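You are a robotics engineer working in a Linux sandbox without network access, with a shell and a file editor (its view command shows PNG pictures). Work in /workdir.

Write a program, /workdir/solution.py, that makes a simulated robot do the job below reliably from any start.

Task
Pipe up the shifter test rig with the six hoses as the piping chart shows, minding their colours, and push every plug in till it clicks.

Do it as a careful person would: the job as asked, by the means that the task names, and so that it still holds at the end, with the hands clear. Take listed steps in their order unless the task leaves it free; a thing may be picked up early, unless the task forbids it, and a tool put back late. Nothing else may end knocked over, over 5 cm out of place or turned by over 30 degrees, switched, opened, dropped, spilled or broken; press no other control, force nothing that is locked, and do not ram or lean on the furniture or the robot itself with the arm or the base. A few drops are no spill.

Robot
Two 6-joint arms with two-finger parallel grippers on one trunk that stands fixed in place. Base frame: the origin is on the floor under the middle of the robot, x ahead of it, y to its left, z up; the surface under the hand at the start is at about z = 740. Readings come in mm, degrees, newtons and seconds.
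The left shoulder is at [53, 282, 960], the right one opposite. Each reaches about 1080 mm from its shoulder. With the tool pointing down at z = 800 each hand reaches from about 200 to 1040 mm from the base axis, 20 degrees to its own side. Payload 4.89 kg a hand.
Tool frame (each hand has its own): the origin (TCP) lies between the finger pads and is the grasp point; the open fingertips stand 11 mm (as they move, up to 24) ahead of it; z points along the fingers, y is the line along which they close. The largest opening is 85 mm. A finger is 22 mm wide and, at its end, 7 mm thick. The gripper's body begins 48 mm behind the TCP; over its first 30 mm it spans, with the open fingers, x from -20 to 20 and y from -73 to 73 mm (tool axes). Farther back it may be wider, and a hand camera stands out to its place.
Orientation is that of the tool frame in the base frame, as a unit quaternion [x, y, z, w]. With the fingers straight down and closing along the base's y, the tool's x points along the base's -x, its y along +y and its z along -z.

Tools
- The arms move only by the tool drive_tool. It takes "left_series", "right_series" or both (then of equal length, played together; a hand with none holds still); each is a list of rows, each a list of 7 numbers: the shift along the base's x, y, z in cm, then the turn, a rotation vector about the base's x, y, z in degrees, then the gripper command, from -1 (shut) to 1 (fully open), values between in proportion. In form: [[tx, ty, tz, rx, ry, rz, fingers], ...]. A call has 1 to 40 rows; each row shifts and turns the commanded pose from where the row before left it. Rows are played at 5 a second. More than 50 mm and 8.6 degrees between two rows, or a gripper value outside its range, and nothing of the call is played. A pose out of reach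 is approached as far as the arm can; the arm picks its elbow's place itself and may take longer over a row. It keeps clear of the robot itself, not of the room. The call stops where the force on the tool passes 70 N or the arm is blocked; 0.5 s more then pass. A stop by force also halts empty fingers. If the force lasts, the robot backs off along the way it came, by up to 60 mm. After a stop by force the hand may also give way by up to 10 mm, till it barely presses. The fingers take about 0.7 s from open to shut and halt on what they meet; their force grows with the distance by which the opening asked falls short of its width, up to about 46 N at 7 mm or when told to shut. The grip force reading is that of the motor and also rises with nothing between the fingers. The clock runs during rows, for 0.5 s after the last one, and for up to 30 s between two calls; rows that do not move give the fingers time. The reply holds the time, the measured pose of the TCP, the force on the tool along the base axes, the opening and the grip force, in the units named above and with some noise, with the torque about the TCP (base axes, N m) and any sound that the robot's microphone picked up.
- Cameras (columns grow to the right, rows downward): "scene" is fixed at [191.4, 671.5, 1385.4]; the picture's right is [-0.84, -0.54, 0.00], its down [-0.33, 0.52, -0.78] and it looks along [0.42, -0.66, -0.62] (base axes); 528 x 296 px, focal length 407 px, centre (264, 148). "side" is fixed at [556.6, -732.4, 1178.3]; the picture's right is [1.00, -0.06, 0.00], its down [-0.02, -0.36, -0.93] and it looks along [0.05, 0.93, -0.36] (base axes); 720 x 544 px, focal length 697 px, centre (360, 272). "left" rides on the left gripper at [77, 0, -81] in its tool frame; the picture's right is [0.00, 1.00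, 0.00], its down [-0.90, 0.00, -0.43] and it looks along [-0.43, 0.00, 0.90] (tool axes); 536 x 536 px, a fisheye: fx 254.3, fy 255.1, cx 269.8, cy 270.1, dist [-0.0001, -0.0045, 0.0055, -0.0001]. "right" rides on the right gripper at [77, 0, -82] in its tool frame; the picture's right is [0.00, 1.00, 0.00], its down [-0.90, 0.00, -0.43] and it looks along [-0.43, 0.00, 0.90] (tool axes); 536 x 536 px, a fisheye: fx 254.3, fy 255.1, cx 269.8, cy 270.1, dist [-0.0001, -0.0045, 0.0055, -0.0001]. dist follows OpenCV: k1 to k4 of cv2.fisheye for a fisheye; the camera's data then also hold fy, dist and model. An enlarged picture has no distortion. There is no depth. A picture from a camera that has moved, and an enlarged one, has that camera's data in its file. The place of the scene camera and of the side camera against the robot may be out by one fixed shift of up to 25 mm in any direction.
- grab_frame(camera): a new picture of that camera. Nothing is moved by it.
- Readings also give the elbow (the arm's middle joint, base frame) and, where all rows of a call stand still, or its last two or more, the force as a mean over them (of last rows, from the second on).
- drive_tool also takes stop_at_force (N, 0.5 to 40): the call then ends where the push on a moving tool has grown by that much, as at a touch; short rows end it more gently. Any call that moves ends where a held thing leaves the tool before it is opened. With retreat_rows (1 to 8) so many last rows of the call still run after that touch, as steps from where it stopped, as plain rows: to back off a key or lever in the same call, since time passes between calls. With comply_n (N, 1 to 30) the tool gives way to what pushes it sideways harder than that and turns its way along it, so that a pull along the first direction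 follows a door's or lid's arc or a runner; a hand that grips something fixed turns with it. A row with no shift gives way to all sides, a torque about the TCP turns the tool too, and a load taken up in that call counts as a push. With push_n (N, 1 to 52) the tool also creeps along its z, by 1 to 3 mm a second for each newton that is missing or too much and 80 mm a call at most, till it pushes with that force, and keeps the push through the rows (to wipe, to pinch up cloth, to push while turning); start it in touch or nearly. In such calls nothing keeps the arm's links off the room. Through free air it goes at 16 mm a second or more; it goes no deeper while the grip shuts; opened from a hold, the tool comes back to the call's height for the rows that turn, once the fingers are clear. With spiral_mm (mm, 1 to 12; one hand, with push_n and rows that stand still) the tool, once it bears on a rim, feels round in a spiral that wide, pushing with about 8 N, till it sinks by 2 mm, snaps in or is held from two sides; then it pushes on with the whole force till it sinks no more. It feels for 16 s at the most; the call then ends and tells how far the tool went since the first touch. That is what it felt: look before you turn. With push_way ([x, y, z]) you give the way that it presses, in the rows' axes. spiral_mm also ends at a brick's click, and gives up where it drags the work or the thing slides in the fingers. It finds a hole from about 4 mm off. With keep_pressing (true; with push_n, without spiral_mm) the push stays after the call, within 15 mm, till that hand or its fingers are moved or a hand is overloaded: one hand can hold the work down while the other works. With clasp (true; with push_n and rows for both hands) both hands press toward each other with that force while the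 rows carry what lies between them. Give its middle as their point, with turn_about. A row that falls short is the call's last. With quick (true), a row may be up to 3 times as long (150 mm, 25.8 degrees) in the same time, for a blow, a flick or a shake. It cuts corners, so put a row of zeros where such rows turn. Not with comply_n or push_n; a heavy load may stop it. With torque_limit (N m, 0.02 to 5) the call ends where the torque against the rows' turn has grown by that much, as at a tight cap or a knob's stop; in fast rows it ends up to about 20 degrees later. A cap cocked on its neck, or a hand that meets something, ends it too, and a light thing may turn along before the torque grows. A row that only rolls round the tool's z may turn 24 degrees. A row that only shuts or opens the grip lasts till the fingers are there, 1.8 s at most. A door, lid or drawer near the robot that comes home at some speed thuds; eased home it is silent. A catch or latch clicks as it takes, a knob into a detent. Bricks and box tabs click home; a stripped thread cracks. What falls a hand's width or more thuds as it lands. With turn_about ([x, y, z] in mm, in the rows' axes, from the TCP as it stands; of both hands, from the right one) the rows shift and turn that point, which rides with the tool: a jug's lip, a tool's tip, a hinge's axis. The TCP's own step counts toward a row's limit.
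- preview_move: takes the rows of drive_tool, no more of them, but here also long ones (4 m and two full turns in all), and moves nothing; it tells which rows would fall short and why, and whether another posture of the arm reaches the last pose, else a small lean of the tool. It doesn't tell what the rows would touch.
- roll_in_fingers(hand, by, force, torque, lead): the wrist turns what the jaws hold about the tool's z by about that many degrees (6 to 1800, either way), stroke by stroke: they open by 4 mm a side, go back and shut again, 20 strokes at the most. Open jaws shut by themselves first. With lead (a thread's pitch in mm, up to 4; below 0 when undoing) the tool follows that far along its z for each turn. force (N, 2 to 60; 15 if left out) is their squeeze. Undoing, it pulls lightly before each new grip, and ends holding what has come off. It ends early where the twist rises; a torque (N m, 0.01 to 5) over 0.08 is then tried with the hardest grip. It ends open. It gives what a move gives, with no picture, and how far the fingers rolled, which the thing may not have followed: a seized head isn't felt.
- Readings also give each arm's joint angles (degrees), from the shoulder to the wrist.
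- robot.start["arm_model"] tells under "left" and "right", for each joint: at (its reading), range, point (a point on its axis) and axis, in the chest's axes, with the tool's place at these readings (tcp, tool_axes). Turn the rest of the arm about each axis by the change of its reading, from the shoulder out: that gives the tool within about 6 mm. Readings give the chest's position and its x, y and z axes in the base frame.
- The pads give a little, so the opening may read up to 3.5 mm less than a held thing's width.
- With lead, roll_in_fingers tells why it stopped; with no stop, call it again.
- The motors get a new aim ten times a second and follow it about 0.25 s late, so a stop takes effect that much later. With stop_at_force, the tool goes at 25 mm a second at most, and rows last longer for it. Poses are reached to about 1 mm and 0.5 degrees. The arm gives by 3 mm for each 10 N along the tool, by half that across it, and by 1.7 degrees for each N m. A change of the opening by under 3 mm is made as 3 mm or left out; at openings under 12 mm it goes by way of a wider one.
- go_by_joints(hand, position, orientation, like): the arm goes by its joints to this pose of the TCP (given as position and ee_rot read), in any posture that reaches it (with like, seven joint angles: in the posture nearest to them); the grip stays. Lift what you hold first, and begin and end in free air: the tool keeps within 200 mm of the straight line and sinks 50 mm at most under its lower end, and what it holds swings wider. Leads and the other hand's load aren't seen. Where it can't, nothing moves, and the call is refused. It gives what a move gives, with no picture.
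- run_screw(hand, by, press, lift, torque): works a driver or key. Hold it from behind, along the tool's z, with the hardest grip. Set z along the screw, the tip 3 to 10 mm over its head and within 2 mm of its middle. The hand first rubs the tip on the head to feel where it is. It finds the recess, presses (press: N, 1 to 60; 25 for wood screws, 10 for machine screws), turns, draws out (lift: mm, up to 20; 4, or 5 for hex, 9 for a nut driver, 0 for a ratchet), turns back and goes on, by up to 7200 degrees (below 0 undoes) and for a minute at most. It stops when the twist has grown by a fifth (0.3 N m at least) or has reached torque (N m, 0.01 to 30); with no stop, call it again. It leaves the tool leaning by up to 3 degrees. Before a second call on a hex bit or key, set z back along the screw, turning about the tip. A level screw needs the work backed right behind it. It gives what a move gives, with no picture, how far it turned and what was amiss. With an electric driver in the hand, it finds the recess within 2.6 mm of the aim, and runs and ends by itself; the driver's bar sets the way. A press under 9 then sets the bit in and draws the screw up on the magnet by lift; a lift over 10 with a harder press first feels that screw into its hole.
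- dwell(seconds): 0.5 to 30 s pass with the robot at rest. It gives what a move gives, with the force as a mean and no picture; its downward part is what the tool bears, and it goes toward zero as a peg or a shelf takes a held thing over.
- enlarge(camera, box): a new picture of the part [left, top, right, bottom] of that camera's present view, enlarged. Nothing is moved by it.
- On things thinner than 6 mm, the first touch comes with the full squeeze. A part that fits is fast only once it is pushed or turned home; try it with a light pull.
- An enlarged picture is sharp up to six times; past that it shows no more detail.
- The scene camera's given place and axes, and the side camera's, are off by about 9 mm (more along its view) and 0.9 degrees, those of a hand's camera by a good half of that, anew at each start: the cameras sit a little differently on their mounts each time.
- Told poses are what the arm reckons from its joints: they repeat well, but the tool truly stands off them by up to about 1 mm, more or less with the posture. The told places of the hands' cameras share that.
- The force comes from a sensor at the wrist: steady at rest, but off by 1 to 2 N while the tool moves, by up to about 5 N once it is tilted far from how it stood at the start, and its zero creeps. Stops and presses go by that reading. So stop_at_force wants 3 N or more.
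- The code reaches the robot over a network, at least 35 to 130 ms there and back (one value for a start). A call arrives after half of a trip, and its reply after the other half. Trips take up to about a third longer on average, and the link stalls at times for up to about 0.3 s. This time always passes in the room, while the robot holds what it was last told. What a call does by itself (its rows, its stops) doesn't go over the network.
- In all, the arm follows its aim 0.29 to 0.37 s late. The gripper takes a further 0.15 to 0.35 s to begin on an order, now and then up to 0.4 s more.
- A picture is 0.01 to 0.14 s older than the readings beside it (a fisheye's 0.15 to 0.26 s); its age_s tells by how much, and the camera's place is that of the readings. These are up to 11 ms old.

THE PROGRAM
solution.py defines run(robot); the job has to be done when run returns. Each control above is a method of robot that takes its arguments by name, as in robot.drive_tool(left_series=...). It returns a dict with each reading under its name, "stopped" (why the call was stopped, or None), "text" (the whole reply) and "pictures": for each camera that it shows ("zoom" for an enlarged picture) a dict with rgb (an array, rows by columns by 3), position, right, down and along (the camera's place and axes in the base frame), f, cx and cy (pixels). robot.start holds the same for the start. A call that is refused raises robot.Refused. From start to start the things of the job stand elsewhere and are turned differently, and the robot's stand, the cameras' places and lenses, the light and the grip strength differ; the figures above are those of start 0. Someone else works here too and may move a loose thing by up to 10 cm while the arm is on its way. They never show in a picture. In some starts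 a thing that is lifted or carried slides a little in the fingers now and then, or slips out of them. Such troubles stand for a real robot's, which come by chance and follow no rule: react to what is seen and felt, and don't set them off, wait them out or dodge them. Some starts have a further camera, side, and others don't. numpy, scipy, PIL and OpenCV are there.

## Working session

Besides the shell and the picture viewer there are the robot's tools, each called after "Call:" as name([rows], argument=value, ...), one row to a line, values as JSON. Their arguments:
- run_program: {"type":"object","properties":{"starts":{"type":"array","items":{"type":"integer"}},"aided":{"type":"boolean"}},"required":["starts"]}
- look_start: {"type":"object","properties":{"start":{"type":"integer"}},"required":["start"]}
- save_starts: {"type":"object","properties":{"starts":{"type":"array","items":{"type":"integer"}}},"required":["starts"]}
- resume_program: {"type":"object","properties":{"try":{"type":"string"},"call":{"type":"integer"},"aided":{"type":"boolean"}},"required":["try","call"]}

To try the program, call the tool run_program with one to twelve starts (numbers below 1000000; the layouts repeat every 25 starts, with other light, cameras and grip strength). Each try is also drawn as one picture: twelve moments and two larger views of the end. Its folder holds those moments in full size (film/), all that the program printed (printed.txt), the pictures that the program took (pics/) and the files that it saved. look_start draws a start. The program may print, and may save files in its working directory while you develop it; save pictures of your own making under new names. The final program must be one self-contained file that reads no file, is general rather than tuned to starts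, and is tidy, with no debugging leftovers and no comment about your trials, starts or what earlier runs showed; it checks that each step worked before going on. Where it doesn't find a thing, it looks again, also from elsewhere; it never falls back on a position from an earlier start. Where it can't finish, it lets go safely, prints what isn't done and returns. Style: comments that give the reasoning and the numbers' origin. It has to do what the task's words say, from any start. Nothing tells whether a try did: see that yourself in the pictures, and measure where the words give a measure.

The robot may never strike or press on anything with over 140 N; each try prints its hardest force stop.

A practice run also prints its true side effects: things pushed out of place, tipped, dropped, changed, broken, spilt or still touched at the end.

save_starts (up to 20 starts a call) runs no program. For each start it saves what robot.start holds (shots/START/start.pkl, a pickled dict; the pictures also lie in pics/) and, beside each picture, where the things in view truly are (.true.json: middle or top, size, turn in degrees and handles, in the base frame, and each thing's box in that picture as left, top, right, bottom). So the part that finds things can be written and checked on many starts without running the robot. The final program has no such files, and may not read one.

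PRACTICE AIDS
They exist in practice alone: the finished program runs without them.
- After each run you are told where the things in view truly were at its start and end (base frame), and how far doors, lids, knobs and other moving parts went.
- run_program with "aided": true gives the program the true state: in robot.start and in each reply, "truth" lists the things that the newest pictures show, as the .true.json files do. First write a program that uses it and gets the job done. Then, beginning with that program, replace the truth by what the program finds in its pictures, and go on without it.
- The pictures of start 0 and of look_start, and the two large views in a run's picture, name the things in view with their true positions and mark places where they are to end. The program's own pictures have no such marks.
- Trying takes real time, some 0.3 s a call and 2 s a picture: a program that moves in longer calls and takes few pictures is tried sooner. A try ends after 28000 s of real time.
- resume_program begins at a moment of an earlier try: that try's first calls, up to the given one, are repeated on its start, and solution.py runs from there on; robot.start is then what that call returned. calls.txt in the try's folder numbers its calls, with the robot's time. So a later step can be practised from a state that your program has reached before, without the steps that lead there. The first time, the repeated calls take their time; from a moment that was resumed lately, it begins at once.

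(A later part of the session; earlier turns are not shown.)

```bash
cd /workdir && cat src/c_hose.py
```

```text
COLOURS = ("red", "yellow", "blue")
MATE = {PORTS[a]: PORTS[b] for _, inner, outer in CHART for a, b in ((inner, outer), (outer, inner))}
TRACE_STEP = 4.0


def hose_strengths(rgb, wood):
    """For each pixel, how much of red, yellow and blue hose it holds: 0 is bare wood and 1 the full colour.

    Against the wood, in log (red-green, blue-green), red measures (0.86, 0.28), yellow (0, -0.87), blue (-0.88, 0.82)
    and steel (-0.17, 0.33). Near-black pixels have no usable colour.
    """
    colours = log_colours(rgb)
    red, blue = colours[..., 1] - wood[1], colours[..., 2] - wood[2]
    lit = ramp(cv2.GaussianBlur(rgb, (0, 0), 1.0).max(axis=-1), 22.0, 40.0)
    maps = [red / 0.86, (-blue - 1.3 * np.maximum(red, -0.1)) / 0.87, np.minimum(-red / 0.88, (blue - red) / 1.7)]
    return (np.maximum(np.stack(maps, axis=-1), 0.0) * lit[..., None]).astype(np.float32)


def hose_colours(strengths, from_afar=False):
    """How surely (0 to 1) each pixel lies inside a plug's outline, which is where its colour is about half there.

    Blur and overexposure pale the colours, so the strongest patch of each in the picture is taken as its full value.
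    Values over 0.87 come from shade. They count only from afar, and only in part, lest a blurred hose pass for a plug.
    """
    full = np.maximum(cv2.blur(strengths, (7, 7)).max(axis=(0, 1)), 0.35)
    return ramp(strengths / np.minimum(full, np.sqrt(0.87 * full) if from_afar else 0.87), 0.36, 0.68)


class Plug:
    """A plug: its colour, the point where the hose enters it, and the heading of its nipple."""

    def __init__(self, colour, rear, yaw, rise=0.0):
        self.colour, self.rear, self.yaw, self.rise = colour, np.array(rear, float), wrap(yaw), rise
        self.axis, self.side = heading(yaw, rise), heading(yaw + 90)
        self.frame = np.array([self.axis, self.side, np.cross(self.axis, self.side)])
        self.middle = self.point(BARREL_END / 2)

    def point(self, along):
        return self.rear + np.multiply.outer(along, self.axis)

    def values(self):
        return np.r_[self.middle, self.yaw, self.rise]

    def with_values(self, values):
        return Plug(self.colour, values[:3] - BARREL_END / 2 * heading(*values[3:]), *values[3:])

    def moved(self, old_pose, new_pose):
        """Where it is after the hand that holds it went from one (position, turn) to another."""
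        swing = new_pose[1] * old_pose[1].inv()
        axis = swing.apply(self.axis)
        rear = new_pose[0] + swing.apply(self.rear - old_pose[0])
        return Plug(self.colour, rear, yaw_of(axis), np.degrees(np.arcsin(axis[2])))

    def outline(self, view):
        """Points along the coloured part's outline, in the plug's own frame, and the outward normals in the picture."""
        turns = np.linspace(0, 2 * np.pi, 36, endpoint=False)
        rings = np.concatenate([np.column_stack([np.full(36, along), radius * np.cos(turns), radius * np.sin(turns)])
                                for along, radius in ((0, REAR_RADIUS), (TAPER, BARREL_RADIUS), (BARREL_END, BARREL_RADIUS))])
        pixels = view.project(self.rear + rings @ self.frame)
        hull = cv2.convexHull(pixels.astype(np.float32), returnPoints=False).ravel()
        points, normals = [], []
        for a, b in zip(hull, np.roll(hull, -1)):
            count = max(1, int(np.linalg.norm(rings[b] - rings[a]) / 1.2))
            normal = unit((pixels[b] - pixels[a])[::-1] * [1, -1])
            normal = normal * np.sign(normal @ (pixels[a] - pixels.mean(axis=0)))
            points += [rings[a] + (rings[b] - rings[a]) * (k + 0.5) / count for k in range(count)]
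            normals += [normal] * count
        points, normals = np.array(points), np.array(normals)
        free = (points[:, 0] > 0.5) | (abs(points[:, 1]) > HOSE_RADIUS + 0.7)       # the hose hides the rest
        return points[free], normals[free]


def fit_plug(plug, sights, spread, first_reach=6.0, keep_range=False):
    """Fit a plug's coloured outline to the colour edges in [(view, hose colour maps)].

    spread is how far (x, y, z, yaw, rise) may be expected to differ from the plug given; keep_range holds its
    distance from the camera. Returns the fitted plug and the share of its outline that lies on an edge in the worst view.
    """
    ray = unit(plug.middle - sights[0][0].position) * (20.0 if keep_range else 0.0)
    own = COLOURS.index(plug.colour)
    prior = values = plug.values()
    for reach in (first_reach, first_reach, 3.0, 2.0, 1.2, 1.0):
        steps, width = np.arange(-reach - 1, reach + 1.01, 0.125), 8
        now, matches = plug.with_values(values), []
        for view, maps in sights:
            points, normals = now.outline(view)
            scale = np.linalg.norm(view.project(now.middle + view.axes[0]) - view.project(now.middle))
            pixels = view.project(now.rear + points @ now.frame)
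            profiles = sample(maps, pixels[:, None] + normals[:, None] * steps[:, None] * scale)
            mine, other = profiles[..., own], np.delete(profiles, own, axis=-1).max(axis=-1)
            sums = np.cumsum(mine, axis=1)
            drop = (2 * sums[:, width:-width] - sums[:, :-2 * width] - sums[:, 2 * width:]) / width
            where = steps[width:-width] + 0.0625
            best = (drop * (1 - 0.3 * (where / reach) ** 2)).argmax(axis=1)
            rows = np.arange(len(best))
            # An edge against another hose may be that hose's edge, so it is left out.
            hidden = other[rows, best + width + 5] > 0.5
            good = (drop[rows, best] > 0.4) & ~hidden
            edges = pixels + normals * where[best, None] * scale
            matches.append((view, points[good], normals[good] / scale, edges[good], max((~hidden).sum(), len(best) / 2)))

        def misses(trial):
            moved = plug.with_values(trial)
            return [((view.project(moved.rear + points @ moved.frame) - edges) * normals).sum(axis=1)
                    for view, points, normals, edges, _ in matches]

        def cost(trial):       # neighbouring edge points err together, so each counts for little
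            edge = np.concatenate(misses(trial)) / (0.15 * reach + 0.1)
            return np.r_[edge / np.sqrt(1 + abs(edge)), (trial - prior) / spread, (trial - prior)[:3] @ ray]

        values = least_squares(cost, values, max_nfev=8).x
    share = min((abs(miss) < 0.6).sum() / match[4] for miss, match in zip(misses(values), matches))
    return plug.with_values(values), share


def plug_templates():
    """For headings 10 degrees apart, at 1 mm a pixel: the areas inside a plug, on its hose, on its nut and beside it."""
    x, y = np.meshgrid(np.arange(-26.0, 27), np.arange(-26.0, 27))
    for yaw in range(-180, 180, 10):
        c, s = heading(yaw)[:2]
        along, across = x * c + y * s + BARREL_END / 2, abs(y * c - x * s)
        radius = np.interp(along, [0, TAPER], [REAR_RADIUS, BARREL_RADIUS])
        areas = [(along > 1) & (along < BARREL_END - 1.5) & (across < radius - 1.2),
                 (along > -11) & (along < -2) & (across < 1.6),
                 (along > BARREL_END + 2) & (along < NUT_END + 2) & (across < 5),
                 (along > -7) & (along < BARREL_END) & (abs(across - np.where(along < -1, 3.5, radius) - 3) < 1.3)]
        yield yaw, [(area / area.sum()).astype(np.float32) for area in areas]


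PLUG_TEMPLATES = list(plug_templates())


class Hose:
    """A hose as a map shows it: the plug it was followed from, the plug at its other end (or None) and its course.

    seat is the offset of the port that holds the first plug, or None for a loose hose.
    """

    def __init__(self, table_map, first, second, path, seat=None):
        self.map, self.first, self.second, self.path, self.seat = table_map, first, second, path, seat
        self.colour = first.colour
        self.plugs = [plug for plug in (first, second) if plug]
        self.bend = path[min(len(path) - 1, int(HOSE_LENGTH / 2 / TRACE_STEP))] if second is None else path[len(path) // 2]
        self.yaw = yaw_of(np.mean([plug.middle for plug in self.plugs], axis=0) - self.bend)
        self.points = np.concatenate([path] + [plug.point(np.arange(0.0, PLUG_LENGTH + 1, 5.0)) for plug in self.plugs])
        distances, offsets = table_map.hand.rig.local(self.points)
        self.nearest, self.farthest, self.offset = distances.min(), distances.max(), offsets.mean()

    def shares_plug(self, other, tolerance):
        """Whether other, from this map or another one, is the same hose."""
        return other.colour == self.colour and any(np.linalg.norm(a.middle - b.middle) < tolerance
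                                                   for a in self.plugs for b in other.plugs)

    def overlaps(self):
        """Whether a hose of another colour crosses or touches it. Hoses of one colour never lie side by side."""
        return any(np.linalg.norm(self.points[:, None] - other.points, axis=-1).min() < 7.0
                   for other in self.map.hoses if other.colour != self.colour)

    def is_neat(self):
        """Whether it lies as an open U with both plugs toward the rig. Any other shape may get a twist when carried."""
        rig = self.map.hand.rig
        if self.second is None or self.overlaps() or any(abs(wrap(plug.yaw - rig.yaw)) > 48 for plug in self.plugs):
            return False
        return 0 < (self.end_on(1).middle - self.end_on(-1).middle) @ rig.left < 150

    def end_on(self, sign):
        """The plug on the left (+1) or right (-1) leg of the U, told by the way it bends, so also where its legs cross."""
        steps = np.diff(self.path, axis=0)
        bends_left = np.cross(steps[:-1], steps[1:])[:, 2].sum() > 0
        return self.first if bends_left == (sign > 0) else self.second


class TableMap:
    """One picture laid onto the level at which plugs lie, at 1 mm a pixel, with x along the columns."""

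    def __init__(self, view, hand, low, high):
        self.view, self.hand, self.level = view, hand, hand.table + PLUG_REST
        self.origin = np.array([low[0], low[1], self.level])
        self.points = grid(self.origin, heading(0), heading(90), np.arange(high[0] - low[0]), np.arange(high[1] - low[1]))
        strengths = view.sample(hose_strengths(view.rgb, hand.wood), self.points)
        distance, offset = hand.rig.local(self.points)
        strengths[distance < -PLATE_FRONT - 20] = 0                                  # the chart has all three colours,
        strengths[(distance < 3 - PLATE_FRONT) & (abs(offset) < 310), 2] = 0         # the plate is blue,
        strengths[offset > 480] = 0                                                  # and the tray holds red and brass parts
        strengths = cv2.morphologyEx(strengths, cv2.MORPH_TOPHAT, np.ones((41, 41), np.uint8))     # nothing that wide is hose
        self.colours = hose_colours(strengths, from_afar=True)
        # Blur leaves a thin hose as little as a quarter of its colour; against its own crest it still stands out.
        soft = cv2.GaussianBlur(strengths, (0, 0), 1.2)
        self.crests = ramp(soft, 0.08, 0.2) * soft / np.maximum(cv2.dilate(soft, np.ones((7, 7), np.uint8)), 0.01)
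        peak = view.sample(view.rgb, self.points).max(axis=-1)
        self.glints = ramp(peak / (cv2.blur(peak, (41, 41)) + 1), 0.9, 1.0)
        self.hoses = []

    def read_hoses(self, seated):
        """Find the hoses that are loose or in one port only; seated gives the colour in each port that is done."""
        rig, found = self.hand.rig, []
        for colour in COLOURS:
            fixed = {offset: rig.seated_plug(offset, colour) for offset in seated if seated[offset] == colour}
            loose = [plug for plug in self.find_plugs(colour)
                     if all(np.linalg.norm(self.pixel(plug.middle) - self.pixel(f.middle)) > 22 for f in fixed.values())]
            starts = [(plug, offset) for offset, plug in fixed.items() if MATE[offset] not in seated and self.holds(plug.rear)]
            paired, single = [], []
            for plug, seat in starts + [(plug, None) for plug in loose]:
                if plug not in paired:
                    other, path = self.trace(plug, [p for p in loose if p is not plug and p not in paired])
                    (found if other else single).append(Hose(self, plug, other, path, seat))
                    paired += [plug, other] if other else []
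            found += [hose for hose in single if hose.first not in paired]
        self.hoses = found
        return found

    def holds(self, point):
        return bool(np.all((self.pixel(point) > 0) & (self.pixel(point) < self.colours.shape[1::-1])))

    def crowding(self, centre, yaw, opening, colour, radius, plug=None):
        """How much (0 to 1) of the ground under the fingers is covered by other things than what they are to take.

        That is a piece of hose or a plug, of this colour and radius, at centre.
        """
        across = np.arange(-opening / 2 - FINGER_THICKNESS - 1, opening / 2 + FINGER_THICKNESS + 1.1)
        ground = grid(centre, heading(yaw), heading(yaw + 90), np.arange(-PAD_WIDTH / 2 - 1, PAD_WIDTH / 2 + 1.1), across)
        colours = ramp(sample(self.crests, self.pixel(ground)), 0.6, 0.9)
        colours[abs(across) < radius + 3, :, COLOURS.index(colour)] = 0
        covered = colours.max(axis=-1)
        # A plug stops a finger that only grazes it, and at its height the finger is 3 mm thicker than at the tip.
        for other in (p for hose in self.hoses for p in hose.plugs if p is not plug):
            for along, size in ((7, 7.5), (13, 7.5), (19, 7.5), (25, 8.5), (30, 8.5), (37, 3.5), (42, 3.5)):
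                covered[np.linalg.norm(ground - other.point(along), axis=-1) < size + 3] = 5.0
        return float(covered.mean())

    def pixel(self, points):
        """Where points of any height appear in the map."""
        rays = np.asarray(points, float) - self.view.position
        level = self.view.position + rays * ((self.level - self.view.position[2]) / rays[..., 2:])
        return (level - self.origin)[..., :2]

    def find_plugs(self, colour):
        """Thick patches of a colour with a hose at one end and none at the other, the clearest first."""
        own, crest = (np.ascontiguousarray(m[..., COLOURS.index(colour)]) for m in (self.colours, self.crests))
        bridged = cv2.morphologyEx(own, cv2.MORPH_CLOSE, cv2.getStructuringElement(cv2.MORPH_ELLIPSE, (CL[0], CL[0])))
        own = np.maximum(own, bridged * (self.glints if CL[1] else 1))
        covered = np.maximum(own, 0.75 * self.colours.max(axis=-1))                  # another hose may lie across it
        thick = cv2.blur(covered, (9, 9)) * (cv2.blur(own, (11, 11)) > 0.4)
        labels, _ = ndimage.label(ndimage.binary_dilation(thick > 0.78, iterations=4))
        found = []
        for box in ndimage.find_objects(labels):
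            box = tuple(slice(max(s.start - 26, 0), s.stop + 26) for s in box)
            scores = []
            for _, (inside, hose, nut, beside) in PLUG_TEMPLATES:
                fill = cv2.filter2D(covered[box], -1, inside, borderType=cv2.BORDER_CONSTANT)
                rest = cv2.filter2D(own[box], -1, 0.3 * inside - 0.5 * nut - 0.4 * beside, borderType=cv2.BORDER_CONSTANT)
                tail = cv2.filter2D(crest[box], -1, hose, borderType=cv2.BORDER_CONSTANT)
                scores.append(np.where(fill > 0.8, 0.4 * fill + rest + 0.3 * tail, 0.0))
            best, which = np.max(scores, axis=0), np.argmax(scores, axis=0)
            for row, column in zip(*np.nonzero((best == ndimage.maximum_filter(best, 13)) & (best > 0.55))):
                found.append((best[row, column], self.points[box][row, column], PLUG_TEMPLATES[which[row, column]][0]))
        plugs = []
        for _, middle, yaw in sorted(found, key=lambda f: -f[0]):
            if all(np.linalg.norm(middle - p.middle) > 12 for p in plugs):
                plugs.append(Plug(colour, middle - BARREL_END / 2 * heading(yaw), yaw))
        return plugs

    def trace(self, plug, others):
        """Follow a plug's hose to one of the other plugs: (that plug, the hose's points), or (None, what was followed).

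        A beam of paths advances step by step. Bends cost, so a path keeps straight on where hoses cross.
        """
        ridge = np.maximum(self.crests[..., COLOURS.index(plug.colour)], 0.6 * self.crests.max(axis=-1))
        start, behind = self.pixel(plug.point(np.array([0.0, -5.0])))
        ends = [self.pixel(p.point(np.array([0.0, 5.0]))) for p in others]
        paths = start + np.linspace(-3, 3, 7)[:, None, None] * plug.side[:2]
        angles, costs = np.full(7, np.arctan2(*(behind - start)[::-1])), np.zeros(7)
        bends, best, sure = np.radians([-24, -15, -8, -3, 0, 3, 8, 15, 24]), (20.0, None, None), paths[3]
        for count in range(1, 100):
            new_angles = (angles[:, None] + bends).ravel()
            parent = np.repeat(np.arange(len(angles)), len(bends))
            tips = paths[parent, -1] + TRACE_STEP * np.column_stack([np.cos(new_angles), np.sin(new_angles)])
            new_costs = costs[parent] + 0.9 - np.minimum(sample(ridge, tips), 0.9) + np.tile(2.0 * bends ** 2, len(angles))
            order = np.argsort(new_costs)
            cells = np.column_stack([tips / 2.0, new_angles / 0.15]).round() @ [1e6, 1e3, 1.0]
            keep = order[np.sort(np.unique(cells[order], return_index=True)[1])[:250]]
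            paths = np.concatenate([paths[parent[keep]], tips[keep, None]], axis=1)
            angles, costs = new_angles[keep], new_costs[keep]
            if costs[0] > best[0]:
                break
            on_hose = sample(ridge, paths[0]) > 0.45
            if on_hose[-1] and np.convolve(~on_hose, np.ones(4)).max() < 4 and count * TRACE_STEP < HOSE_LENGTH:
                sure = paths[0]
            for other, (rear, ahead) in zip(others, ends):
                there = (np.linalg.norm(paths[:, -1] - rear, axis=1) < 5) & (np.cos(angles - np.arctan2(*(ahead - rear)[::-1])) > 0.7)
                if there.any() and count * TRACE_STEP > 0.7 * HOSE_LENGTH:
                    cost = costs[there].min() + (abs(count * TRACE_STEP - HOSE_LENGTH) / 25) ** 2
                    if cost < best[0]:
                        best = (cost, other, paths[there][0])
        path = sure if best[1] is None else best[2]
        return best[1], self.origin + np.column_stack([path, np.zeros(len(path))])
```

```bash
cd /workdir && cat src/d_work.py
```

```text
GRASP_POINT = 13.0             # from a plug's rear: the pads then hold the barrel and leave the nut free
PLUG_OPENING, HOSE_OPENING = 22.0, 16.0        # a few mm of play a side, and little room taken
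CLEAR = 0.035                  # share of the ground under the fingers that blur alone may colour
TRAVEL_HEIGHT = 130.0          # of the TCP: the fingertips then pass over the rig, which is 90 mm high
CARRY_HEIGHT = 68.0            # of a carried plug: the fingertips then pass over the plugs in the ports
GIVE = 0.31                    # mm that the arm gives for each N
SAG = 1.0                      # the hand sinks that much under a push, so it aims that much high
# The bore takes a nipple from about 2 mm off. Its height is what the camera above it sees worst.
PROBES = [(0, 0), (0, -3), (0, 3), (2.5, 0), (-2.5, 0), (0, -6), (0, 6)]
MOST_YAW, MOST_SWING = 140.0, 100.0            # the wrist turns by 175 degrees either way, and the shoulder takes up to 35
GENTLE = 7.0                   # a hose weighs next to nothing, so this much force means that something is caught


def feel_table(hand, spots):
    """Touch down with the shut fingers at one spot after another until two agree on the table's height.

    A single touch might have landed on a hose.
    """
    hand.opening, heights = 0.0, []
    hand.go(spots[0] + 175 * UP, tool_turn(), rest=0)
    for spot in spots:
        hand.go(spot + (FINGER_REACH + 20) * UP)
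        hand.shift(-50 * UP, step=2, rest=0, stop_at_force=4)
        if hand.stopped:
            heights = sorted(heights + [hand.position[2] - FINGER_REACH])
        hand.shift(25 * UP, rest=0)
        if len(heights) > 1 and heights[1] - heights[0] < 1.0:
            hand.table = heights[0]
            note('table', heights)  #DEV
            return True
    return False


def calibrate(hand, rough):
    """Find the ports, and with them how the hand's camera sits, from five sides. True if the views agree."""
    hand.rig = Rig([*rough.middle[:2], hand.table + PORT_HEIGHT], rough.yaw)
    hand.opening, hand.mount, pictures = FULL_GAP, np.zeros(6), []
    rise(hand)
    for offset, yaw, lean, back, up, width in [(110, 0, 25, 110, 140, 130), (110, 35, 22, 70, 100, 130),
                                               (110, -35, 22, 70, 100, 130), (190, 0, 15, 50, 75, 95), (60, 0, 15, 50, 75, 95)]:
        rig, offset = hand.rig, offset * hand.sign
        hand.go(rig.port(offset) - back * heading(rig.yaw + yaw) + up * UP, tool_turn(rig.yaw + yaw, lean), rest=3)
        view = hand.look_at([rig.port(offset - width), rig.port(offset + width)])
        bores = find_bores(view, rig, 35 if len(pictures) < 3 else 10)
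        pictures.append((view.picture, bores))
        if bores:
            hand.rig, hand.mount, _ = fit_rig_and_mount([p for p in pictures if p[1]], rig, hand.mount)
    sightings = [(p, find_bores(View(p, hand.mount), hand.rig, 4)) for p, _ in pictures]
    sightings = [s for s in sightings if s[1]]
    if len(sightings) < 4:
        return False
    hand.rig, hand.mount, miss = fit_rig_and_mount(sightings, hand.rig, hand.mount)
    note('calibrated', hand.side, hand.table, hand.rig.middle, hand.rig.yaw, hand.mount[3:], round(miss, 2), [len(s[1]) for s in sightings])  #DEV
    return miss < 0.6


def rise(hand):
    """Straight up to where the hand may move freely."""
    if hand.aim[2] < hand.table + TRAVEL_HEIGHT - 1:
        hand.go(np.array([*hand.aim[:2], hand.table + TRAVEL_HEIGHT]), rest=0)


def survey(hand, distance, offset, height, seated):
    """Map the table with the camera that high over a place. A slight lean puts the fingers out of the picture."""
    rise(hand)
    rig, turn = hand.rig, tool_turn(hand.rig.yaw, -8.0)
    hand.opening = FULL_GAP
    hand.go(rig.spot(distance, offset, height) - turn.apply(hand.camera_offset), turn, rest=4)
    corners = [rig.spot(max(distance + a * height, -25), offset + b * height) for a in (-0.66, 0.8) for b in (-0.85, 0.85)]
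    table_map = TableMap(hand.look(), hand, np.min(corners, axis=0).round(), np.max(corners, axis=0).round())
    table_map.read_hoses(seated)
    keep_map(table_map)  #DEV
    return table_map


def sight_of(hand, plug):
    view = hand.look_at(grid(plug.middle, plug.axis, plug.side, [-35, 40], [-35, 35]))
    return view, hose_colours(hose_strengths(view.rgb, hand.wood))


def close_on(hand, position, turn, width, retreat=None):
    """Lower the open fingers from just above to this pose and shut them. True if they hold something that wide.

    Fingers that stop too wide try once more, shifted by retreat.
    """
    hand.go(position + 14 * UP, turn, step=8, rest=0, stop_at_force=GENTLE)
    if not hand.stopped:
        hand.go(position, turn, step=3, rest=2, stop_at_force=5)
    state(hand, '  lowered')  #DEV
    if hand.position[2] < position[2] + 1.5:
        opening = hand.opening
        hand.set_opening(0.0)
        state(hand, '  shut')  #DEV
        if retreat is not None and hand.gap > width and not hand.holds(width):
            hand.set_opening(opening)
            hand.shift(retreat, stop_at_force=5)
            hand.set_opening(0.0)
            state(hand, '  shut')  #DEV
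        if hand.holds(width):
            hand.misses.clear()
            return True
        hand.set_opening(opening)
    hand.misses.append(position)
    rise(hand)
    return False


def misses_near(hand, position, radius):
    return sum(np.linalg.norm((miss - position)[:2]) < radius for miss in hand.misses)


def let_go(hand, opening):
    hand.set_opening(opening)
    rise(hand)


def within_reach(hand, point, margin=0.0):
    """The point itself, or the nearest one to which the arm can fold: 290 mm from its shoulder's second joint."""
    joint = np.array([55.0, 420.0 * hand.sign, point[2]])
    return joint + unit(point - joint) * max(np.linalg.norm(point - joint), 290.0 + margin)


def hose_pose(hand, point, yaw):
    """The pose for pinching a hose: the fingertips have to reach below its middle, 2 mm over the table."""
    return np.r_[within_reach(hand, point)[:2], hand.table + FINGER_REACH + 0.7], tool_turn(yaw)


def plug_pose(plug):
    """The pose for taking a plug: the fingertips reach 5 mm below its axis, which is 2 mm over the table."""
    return plug.point(GRASP_POINT) + (FINGER_REACH - 5.0) * UP, tool_turn(plug.yaw)


def grasp(hand, plug):
    """Close on a plug's barrel from just above; pads that catch the nut's edge go back a little. Returns a Grip or None."""
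    return Grip(hand, plug) if close_on(hand, *plug_pose(plug), 2 * BARREL_RADIUS, -2.5 * plug.axis) else None


def can_take(table_map, plug, seated):
    hand = table_map.hand
    crowding = table_map.crowding(plug.point(GRASP_POINT), plug.yaw, PLUG_OPENING, plug.colour, BARREL_RADIUS, plug)
    note('  can take', plug.colour, np.array(hand.rig.local(plug.point(45.))), plug.yaw, '%.3f' % crowding, hand.rig.clears(*plug_pose(plug), PLUG_OPENING, seated))  #DEV
    position, turn = plug_pose(plug)
    return (crowding < CLEAR and abs(plug.yaw) < MOST_YAW and misses_near(hand, position, 8.0) < 2
            and hand.rig.clears(position, turn, PLUG_OPENING, seated))


def hose_below(hand, colour, centre, yaw):
    """The point beside centre where a hose with that heading runs, or None if it is no longer there.

    The camera of a hand that hovers over a hose is in line with it, so one that rides on others shows no parallax.
    """
    view, side, across = hand.look(), heading(yaw + 90), np.arange(-14.0, 14.1, 0.5)
    strip = view.sample(hose_strengths(view.rgb, hand.wood), grid(centre, heading(yaw), side, np.arange(-5.0, 6), across))
    profile = ndimage.gaussian_filter1d(strip[..., COLOURS.index(colour)].mean(axis=1), 2.5)
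    profile = (profile - np.percentile(profile, 25)) * (1 - (across / 25) ** 2)        # of two, the nearer one
    note('  below', across[profile.argmax()], '%.2f' % profile.max())  #DEV
    return centre + across[profile.argmax()] * side if profile.max() > 0.1 else None


def pinch(hose, wanted, swing, seated):
    """Pinch a hose at the clear place nearest to one of the wanted steps of its path.

    Of the two yaws that fit a place, the one that leaves the wrist room to turn by swing is taken. Returns the
    place and that yaw, or None.
    """
    hand, options = hose.map.hand, []
    for index in range(4, len(hose.path) - 4):
        piece = hose.path[index - 3:index + 4]
        centre = hose.map.view.on_plane(hose.map.view.project(piece.mean(axis=0)), (hand.table + HOSE_RADIUS) * UP)
        yaw = (wrap(2 * yaw_of(piece[-1] - piece[0]) + swing) - swing) / 2
        reached = np.linalg.norm(within_reach(hand, centre) - centre) < 2.0
        if reached and hand.rig.clears(*hose_pose(hand, centre, yaw), HOSE_OPENING, seated):
            crowding = hose.map.crowding(piece.mean(axis=0), yaw, HOSE_OPENING, hose.colour, HOSE_RADIUS + 1)
            detour = abs(index - np.array(wanted)).min() * TRACE_STEP
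            options.append((detour / 60 + crowding / CLEAR + misses_near(hand, centre, 18.0), index, centre, yaw))
    if not options:
        return None
    _, index, centre, yaw = min(options, key=lambda option: option[0])
    note('  pinch', hose.colour, 'at', index, 'wanted', wanted, 'of', len(hose.path), 'cost', round(_, 2), 'yaw', yaw)  #DEV
    position, turn = hose_pose(hand, centre, yaw)
    hand.opening = HOSE_OPENING
    hand.place(position + 60 * UP, turn, via=[(position + 110 * UP, turn)])
    centre = hose_below(hand, hose.colour, centre, yaw)
    if centre is None:
        hand.misses.append(position)
        return None
    position, turn = hose_pose(hand, centre, yaw)
    hand.go(position + 45 * UP, rest=0)
    return (centre, yaw) if close_on(hand, position, turn, 2 * HOSE_RADIUS) else None


def drag(hand, way, yaw):
    """Lift a pinched hose, take it along [(point on the table, mm above it)] with the hand turned to yaw, and lay it down."""
    poses = [(hand.aim + way[0][1] * UP, None)]
    for point, lift in way + [(way[-1][0], 2.0)]:
        position, turn = hose_pose(hand, point, yaw)
        poses.append((position + lift * UP, turn))
    hand.follow(poses, step=20, stop_at_force=GENTLE)
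    state(hand, '  dragged')  #DEV
    let_go(hand, HOSE_OPENING)


class Grip:
    """A plug in a hand, kept as it was seen at one pose of that hand."""

    def __init__(self, hand, plug):
        # The flat pads centre the barrel between them and turn it parallel to themselves.
        across = hand.turn.apply([0, 1, 0])
        middle = plug.middle - across * ((plug.middle - hand.position) @ across)
        self.hand, self.pose = hand, (hand.position, hand.turn)
        self.plug = plug.with_values(np.r_[middle, yaw_of(across) - 90, plug.rise])

    def now(self):
        return self.plug.moved(self.pose, (self.hand.position, self.hand.turn))

    def holds(self):
        return self.hand.holds(2 * BARREL_RADIUS)

    def depth(self):
        """How far the nipple's tip is past the ports' faces."""
        return -self.hand.rig.local(self.now().point(PLUG_LENGTH))[0]

    def look_again(self):
        """See whether the plug has slid in the fingers, and allow for it. False if it no longer sits fit to be pushed.

        The pads shade the barrel's sides, so its width says nothing about its distance.
        """
        expected = self.now()
        sight = sight_of(self.hand, expected)
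        seen, share = fit_plug(expected, [sight], np.array([4, 1, 4, 1.0, 1.5]), keep_range=True)
        note('  in hand', seen.values() - expected.values(), 'tip', seen.point(45.) - expected.point(45.), round(share, 2))  #DEV
        keep('hand', sight[0].rgb)  #DEV
        self.plug, self.pose = seen, (self.hand.position, self.hand.turn)
        return share > 0.3 and np.linalg.norm(seen.middle - expected.middle) < 6 and abs(seen.rise - expected.rise) < 12

    def pose_for(self, tip):
        """The hand's pose that puts the nipple's tip there, pointing the way that plugs go in."""
        rig = self.hand.rig
        swing = Rotation.from_matrix(np.array([rig.inward, rig.left, UP]).T @ self.plug.frame)
        return tip + swing.apply(self.pose[0] - self.plug.point(PLUG_LENGTH)), swing * self.pose[1]


def take_plug(hand, plug):
    """Measure a plug from two sides, the second time from right above the grasp, and take it. Returns a Grip or None."""
    hand.opening = PLUG_OPENING
    hand.go(plug.middle + 20 * plug.axis + 50 * hand.sign * plug.side + 125 * UP, tool_turn(plug.yaw), rest=3)
    sights = [sight_of(hand, plug)]
    plug, share = fit_plug(plug, sights, np.array([8, 8, 1, 15, 2.0]))
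    if share < 0.3:
        keep('unseen', sights[0][0].rgb)  #DEV
        return None
    position, turn = plug_pose(plug)
    hand.place(position + 60 * UP, turn, via=[(position + 85 * UP, turn)])
    sights.append(sight_of(hand, plug))
    plug, share = fit_plug(plug, sights, np.array([8, 8, 3, 15, 3.0]), first_reach=4.0)
    note('  plug', plug.middle - hand.table * UP, plug.yaw, 'rise', plug.rise, 'share', round(share, 2))  #DEV
    if plug.middle[2] < hand.table + PLUG_REST + 2.5 and abs(plug.rise - PLUG_TILT) < 12:
        # It lies on the table, which tells its height and tilt better than an outline with glints in it does.
        lying = plug.with_values(np.r_[plug.middle[:2], hand.table + PLUG_REST, plug.yaw, PLUG_TILT])
        plug, _ = fit_plug(lying, sights, np.array([8, 8, 0.05, 15, 0.2]), first_reach=2.0)
    if share < 0.45:
        keep('unseen', sights[1][0].rgb)  #DEV
        return None
    return grasp(hand, plug)


def carry(grip, offset, swing):
    """Bring a plug over a port's front. It comes in from swing mm to the side, where friction keeps the other plug."""
    hand, rig = grip.hand, grip.hand.rig
    plug = grip.now()
    distance, _ = rig.local(plug.point(PLUG_LENGTH))
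    poses = [(hand.aim + (hand.table + CARRY_HEIGHT - plug.middle[2]) * UP, None)]
    if distance > 160:
        poses.append(grip.pose_for(rig.spot(135, offset + swing, CARRY_HEIGHT)))
    poses += [grip.pose_for(rig.spot(14, offset + side, CARRY_HEIGHT)) for side in (swing, 0)]
    hand.follow(poses, step=20, rest=0, stop_at_force=GENTLE)
    state(hand, '  carried')  #DEV
    return not hand.stopped and grip.holds()


def enter(grip, offset):
    """Line the held plug up with a port and feel its nipple into the bore. True once it is in."""
    hand, rig = grip.hand, grip.hand.rig
    hand.place(*grip.pose_for(rig.spot(11, offset, PORT_HEIGHT + SAG)))
    if not (grip.holds() and grip.look_again()):
        return False
    for side, up in PROBES:
        position, turn = grip.pose_for(rig.spot(3, offset + side, PORT_HEIGHT + SAG + up))
        hand.place(position, turn)
        if not grip.holds():
            break
        hand.shift(12 * rig.inward, step=2, rest=2, stop_at_force=20)
        state(hand, '  probe %s %s depth %.1f' % (side, up, grip.depth()))  #DEV
        if grip.depth() > 2.5 or "snap" in hand.heard:         # the rim would have stopped it at 0
            return True
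        hand.go(position, turn, step=4, rest=0)
    return False


def push_home(grip):
    """Push a plug that is in its bore harder and harder until it clicks, then take the load off. True if it clicked."""
    hand, inward = grip.hand, grip.hand.rig.inward
    for force in (30.0, 42.0, 54.0):                           # push fits go home at 45 N at most
        if "snap" in hand.heard or not grip.holds():
            break
        hand.shift((max(SEAT_DEPTH - grip.depth(), 0.0) + (force + hand.force @ inward) * GIVE) * inward, step=1.5)
        state(hand, '  push depth %.1f' % grip.depth())  #DEV
    clicked = "snap" in hand.heard
    hand.shift((hand.force + 2.0 * inward) * GIVE, step=3)
    state(hand, '  eased')  #DEV
    return clicked


def lay_down(grip):
    """Put a plug that didn't go in onto the table, far enough from the rig to be taken again. One that sticks stays."""
    hand = grip.hand
    if grip.holds():
        hand.shift(-max(grip.depth() + 70, 0.0) * hand.rig.inward, step=5, stop_at_force=15)
    if grip.holds() and grip.depth() < 0:
        hand.shift((hand.table + PLUG_REST + 1 - grip.now().middle[2]) * UP, step=4, stop_at_force=5)
    state(hand, '  laid down')  #DEV


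def see_in_port(hand, colour, offset):
    """The plug of this colour that is in a port, or None if none is seen there from any of three places."""
    rig = hand.rig
    seated = rig.seated_plug(offset, colour)
    rise(hand)
    for back, side in ((20, 0), (-20, 25), (45, -25)):
        hand.opening = PLUG_OPENING + 3
        hand.go(rig.spot(back, offset + side, TRAVEL_HEIGHT), tool_turn(rig.yaw), rest=3)
        sight = sight_of(hand, seated)
        plug, share = fit_plug(seated, [sight], np.array([6, 0.7, 0.1, 1.0, 0.2]), first_reach=8.0)
        note('  seat', colour, offset, plug.values() - seated.values(), round(share, 2))  #DEV
        if share < 0.7 or abs(plug.values() - seated.values())[0] > 1.8: keep('seat', sight[0].rgb)  #DEV
        if share > 0.5:
            return plug
    return None


def push_again(hand, plug):
    """Take hold of a plug that stands out of its port and push it home."""
    position, turn = plug_pose(plug)
    hand.place(position + 45 * UP, turn)
    grip = grasp(hand, plug)
    if grip is not None:
        push_home(grip)
        let_go(hand, PLUG_OPENING + 3)
```

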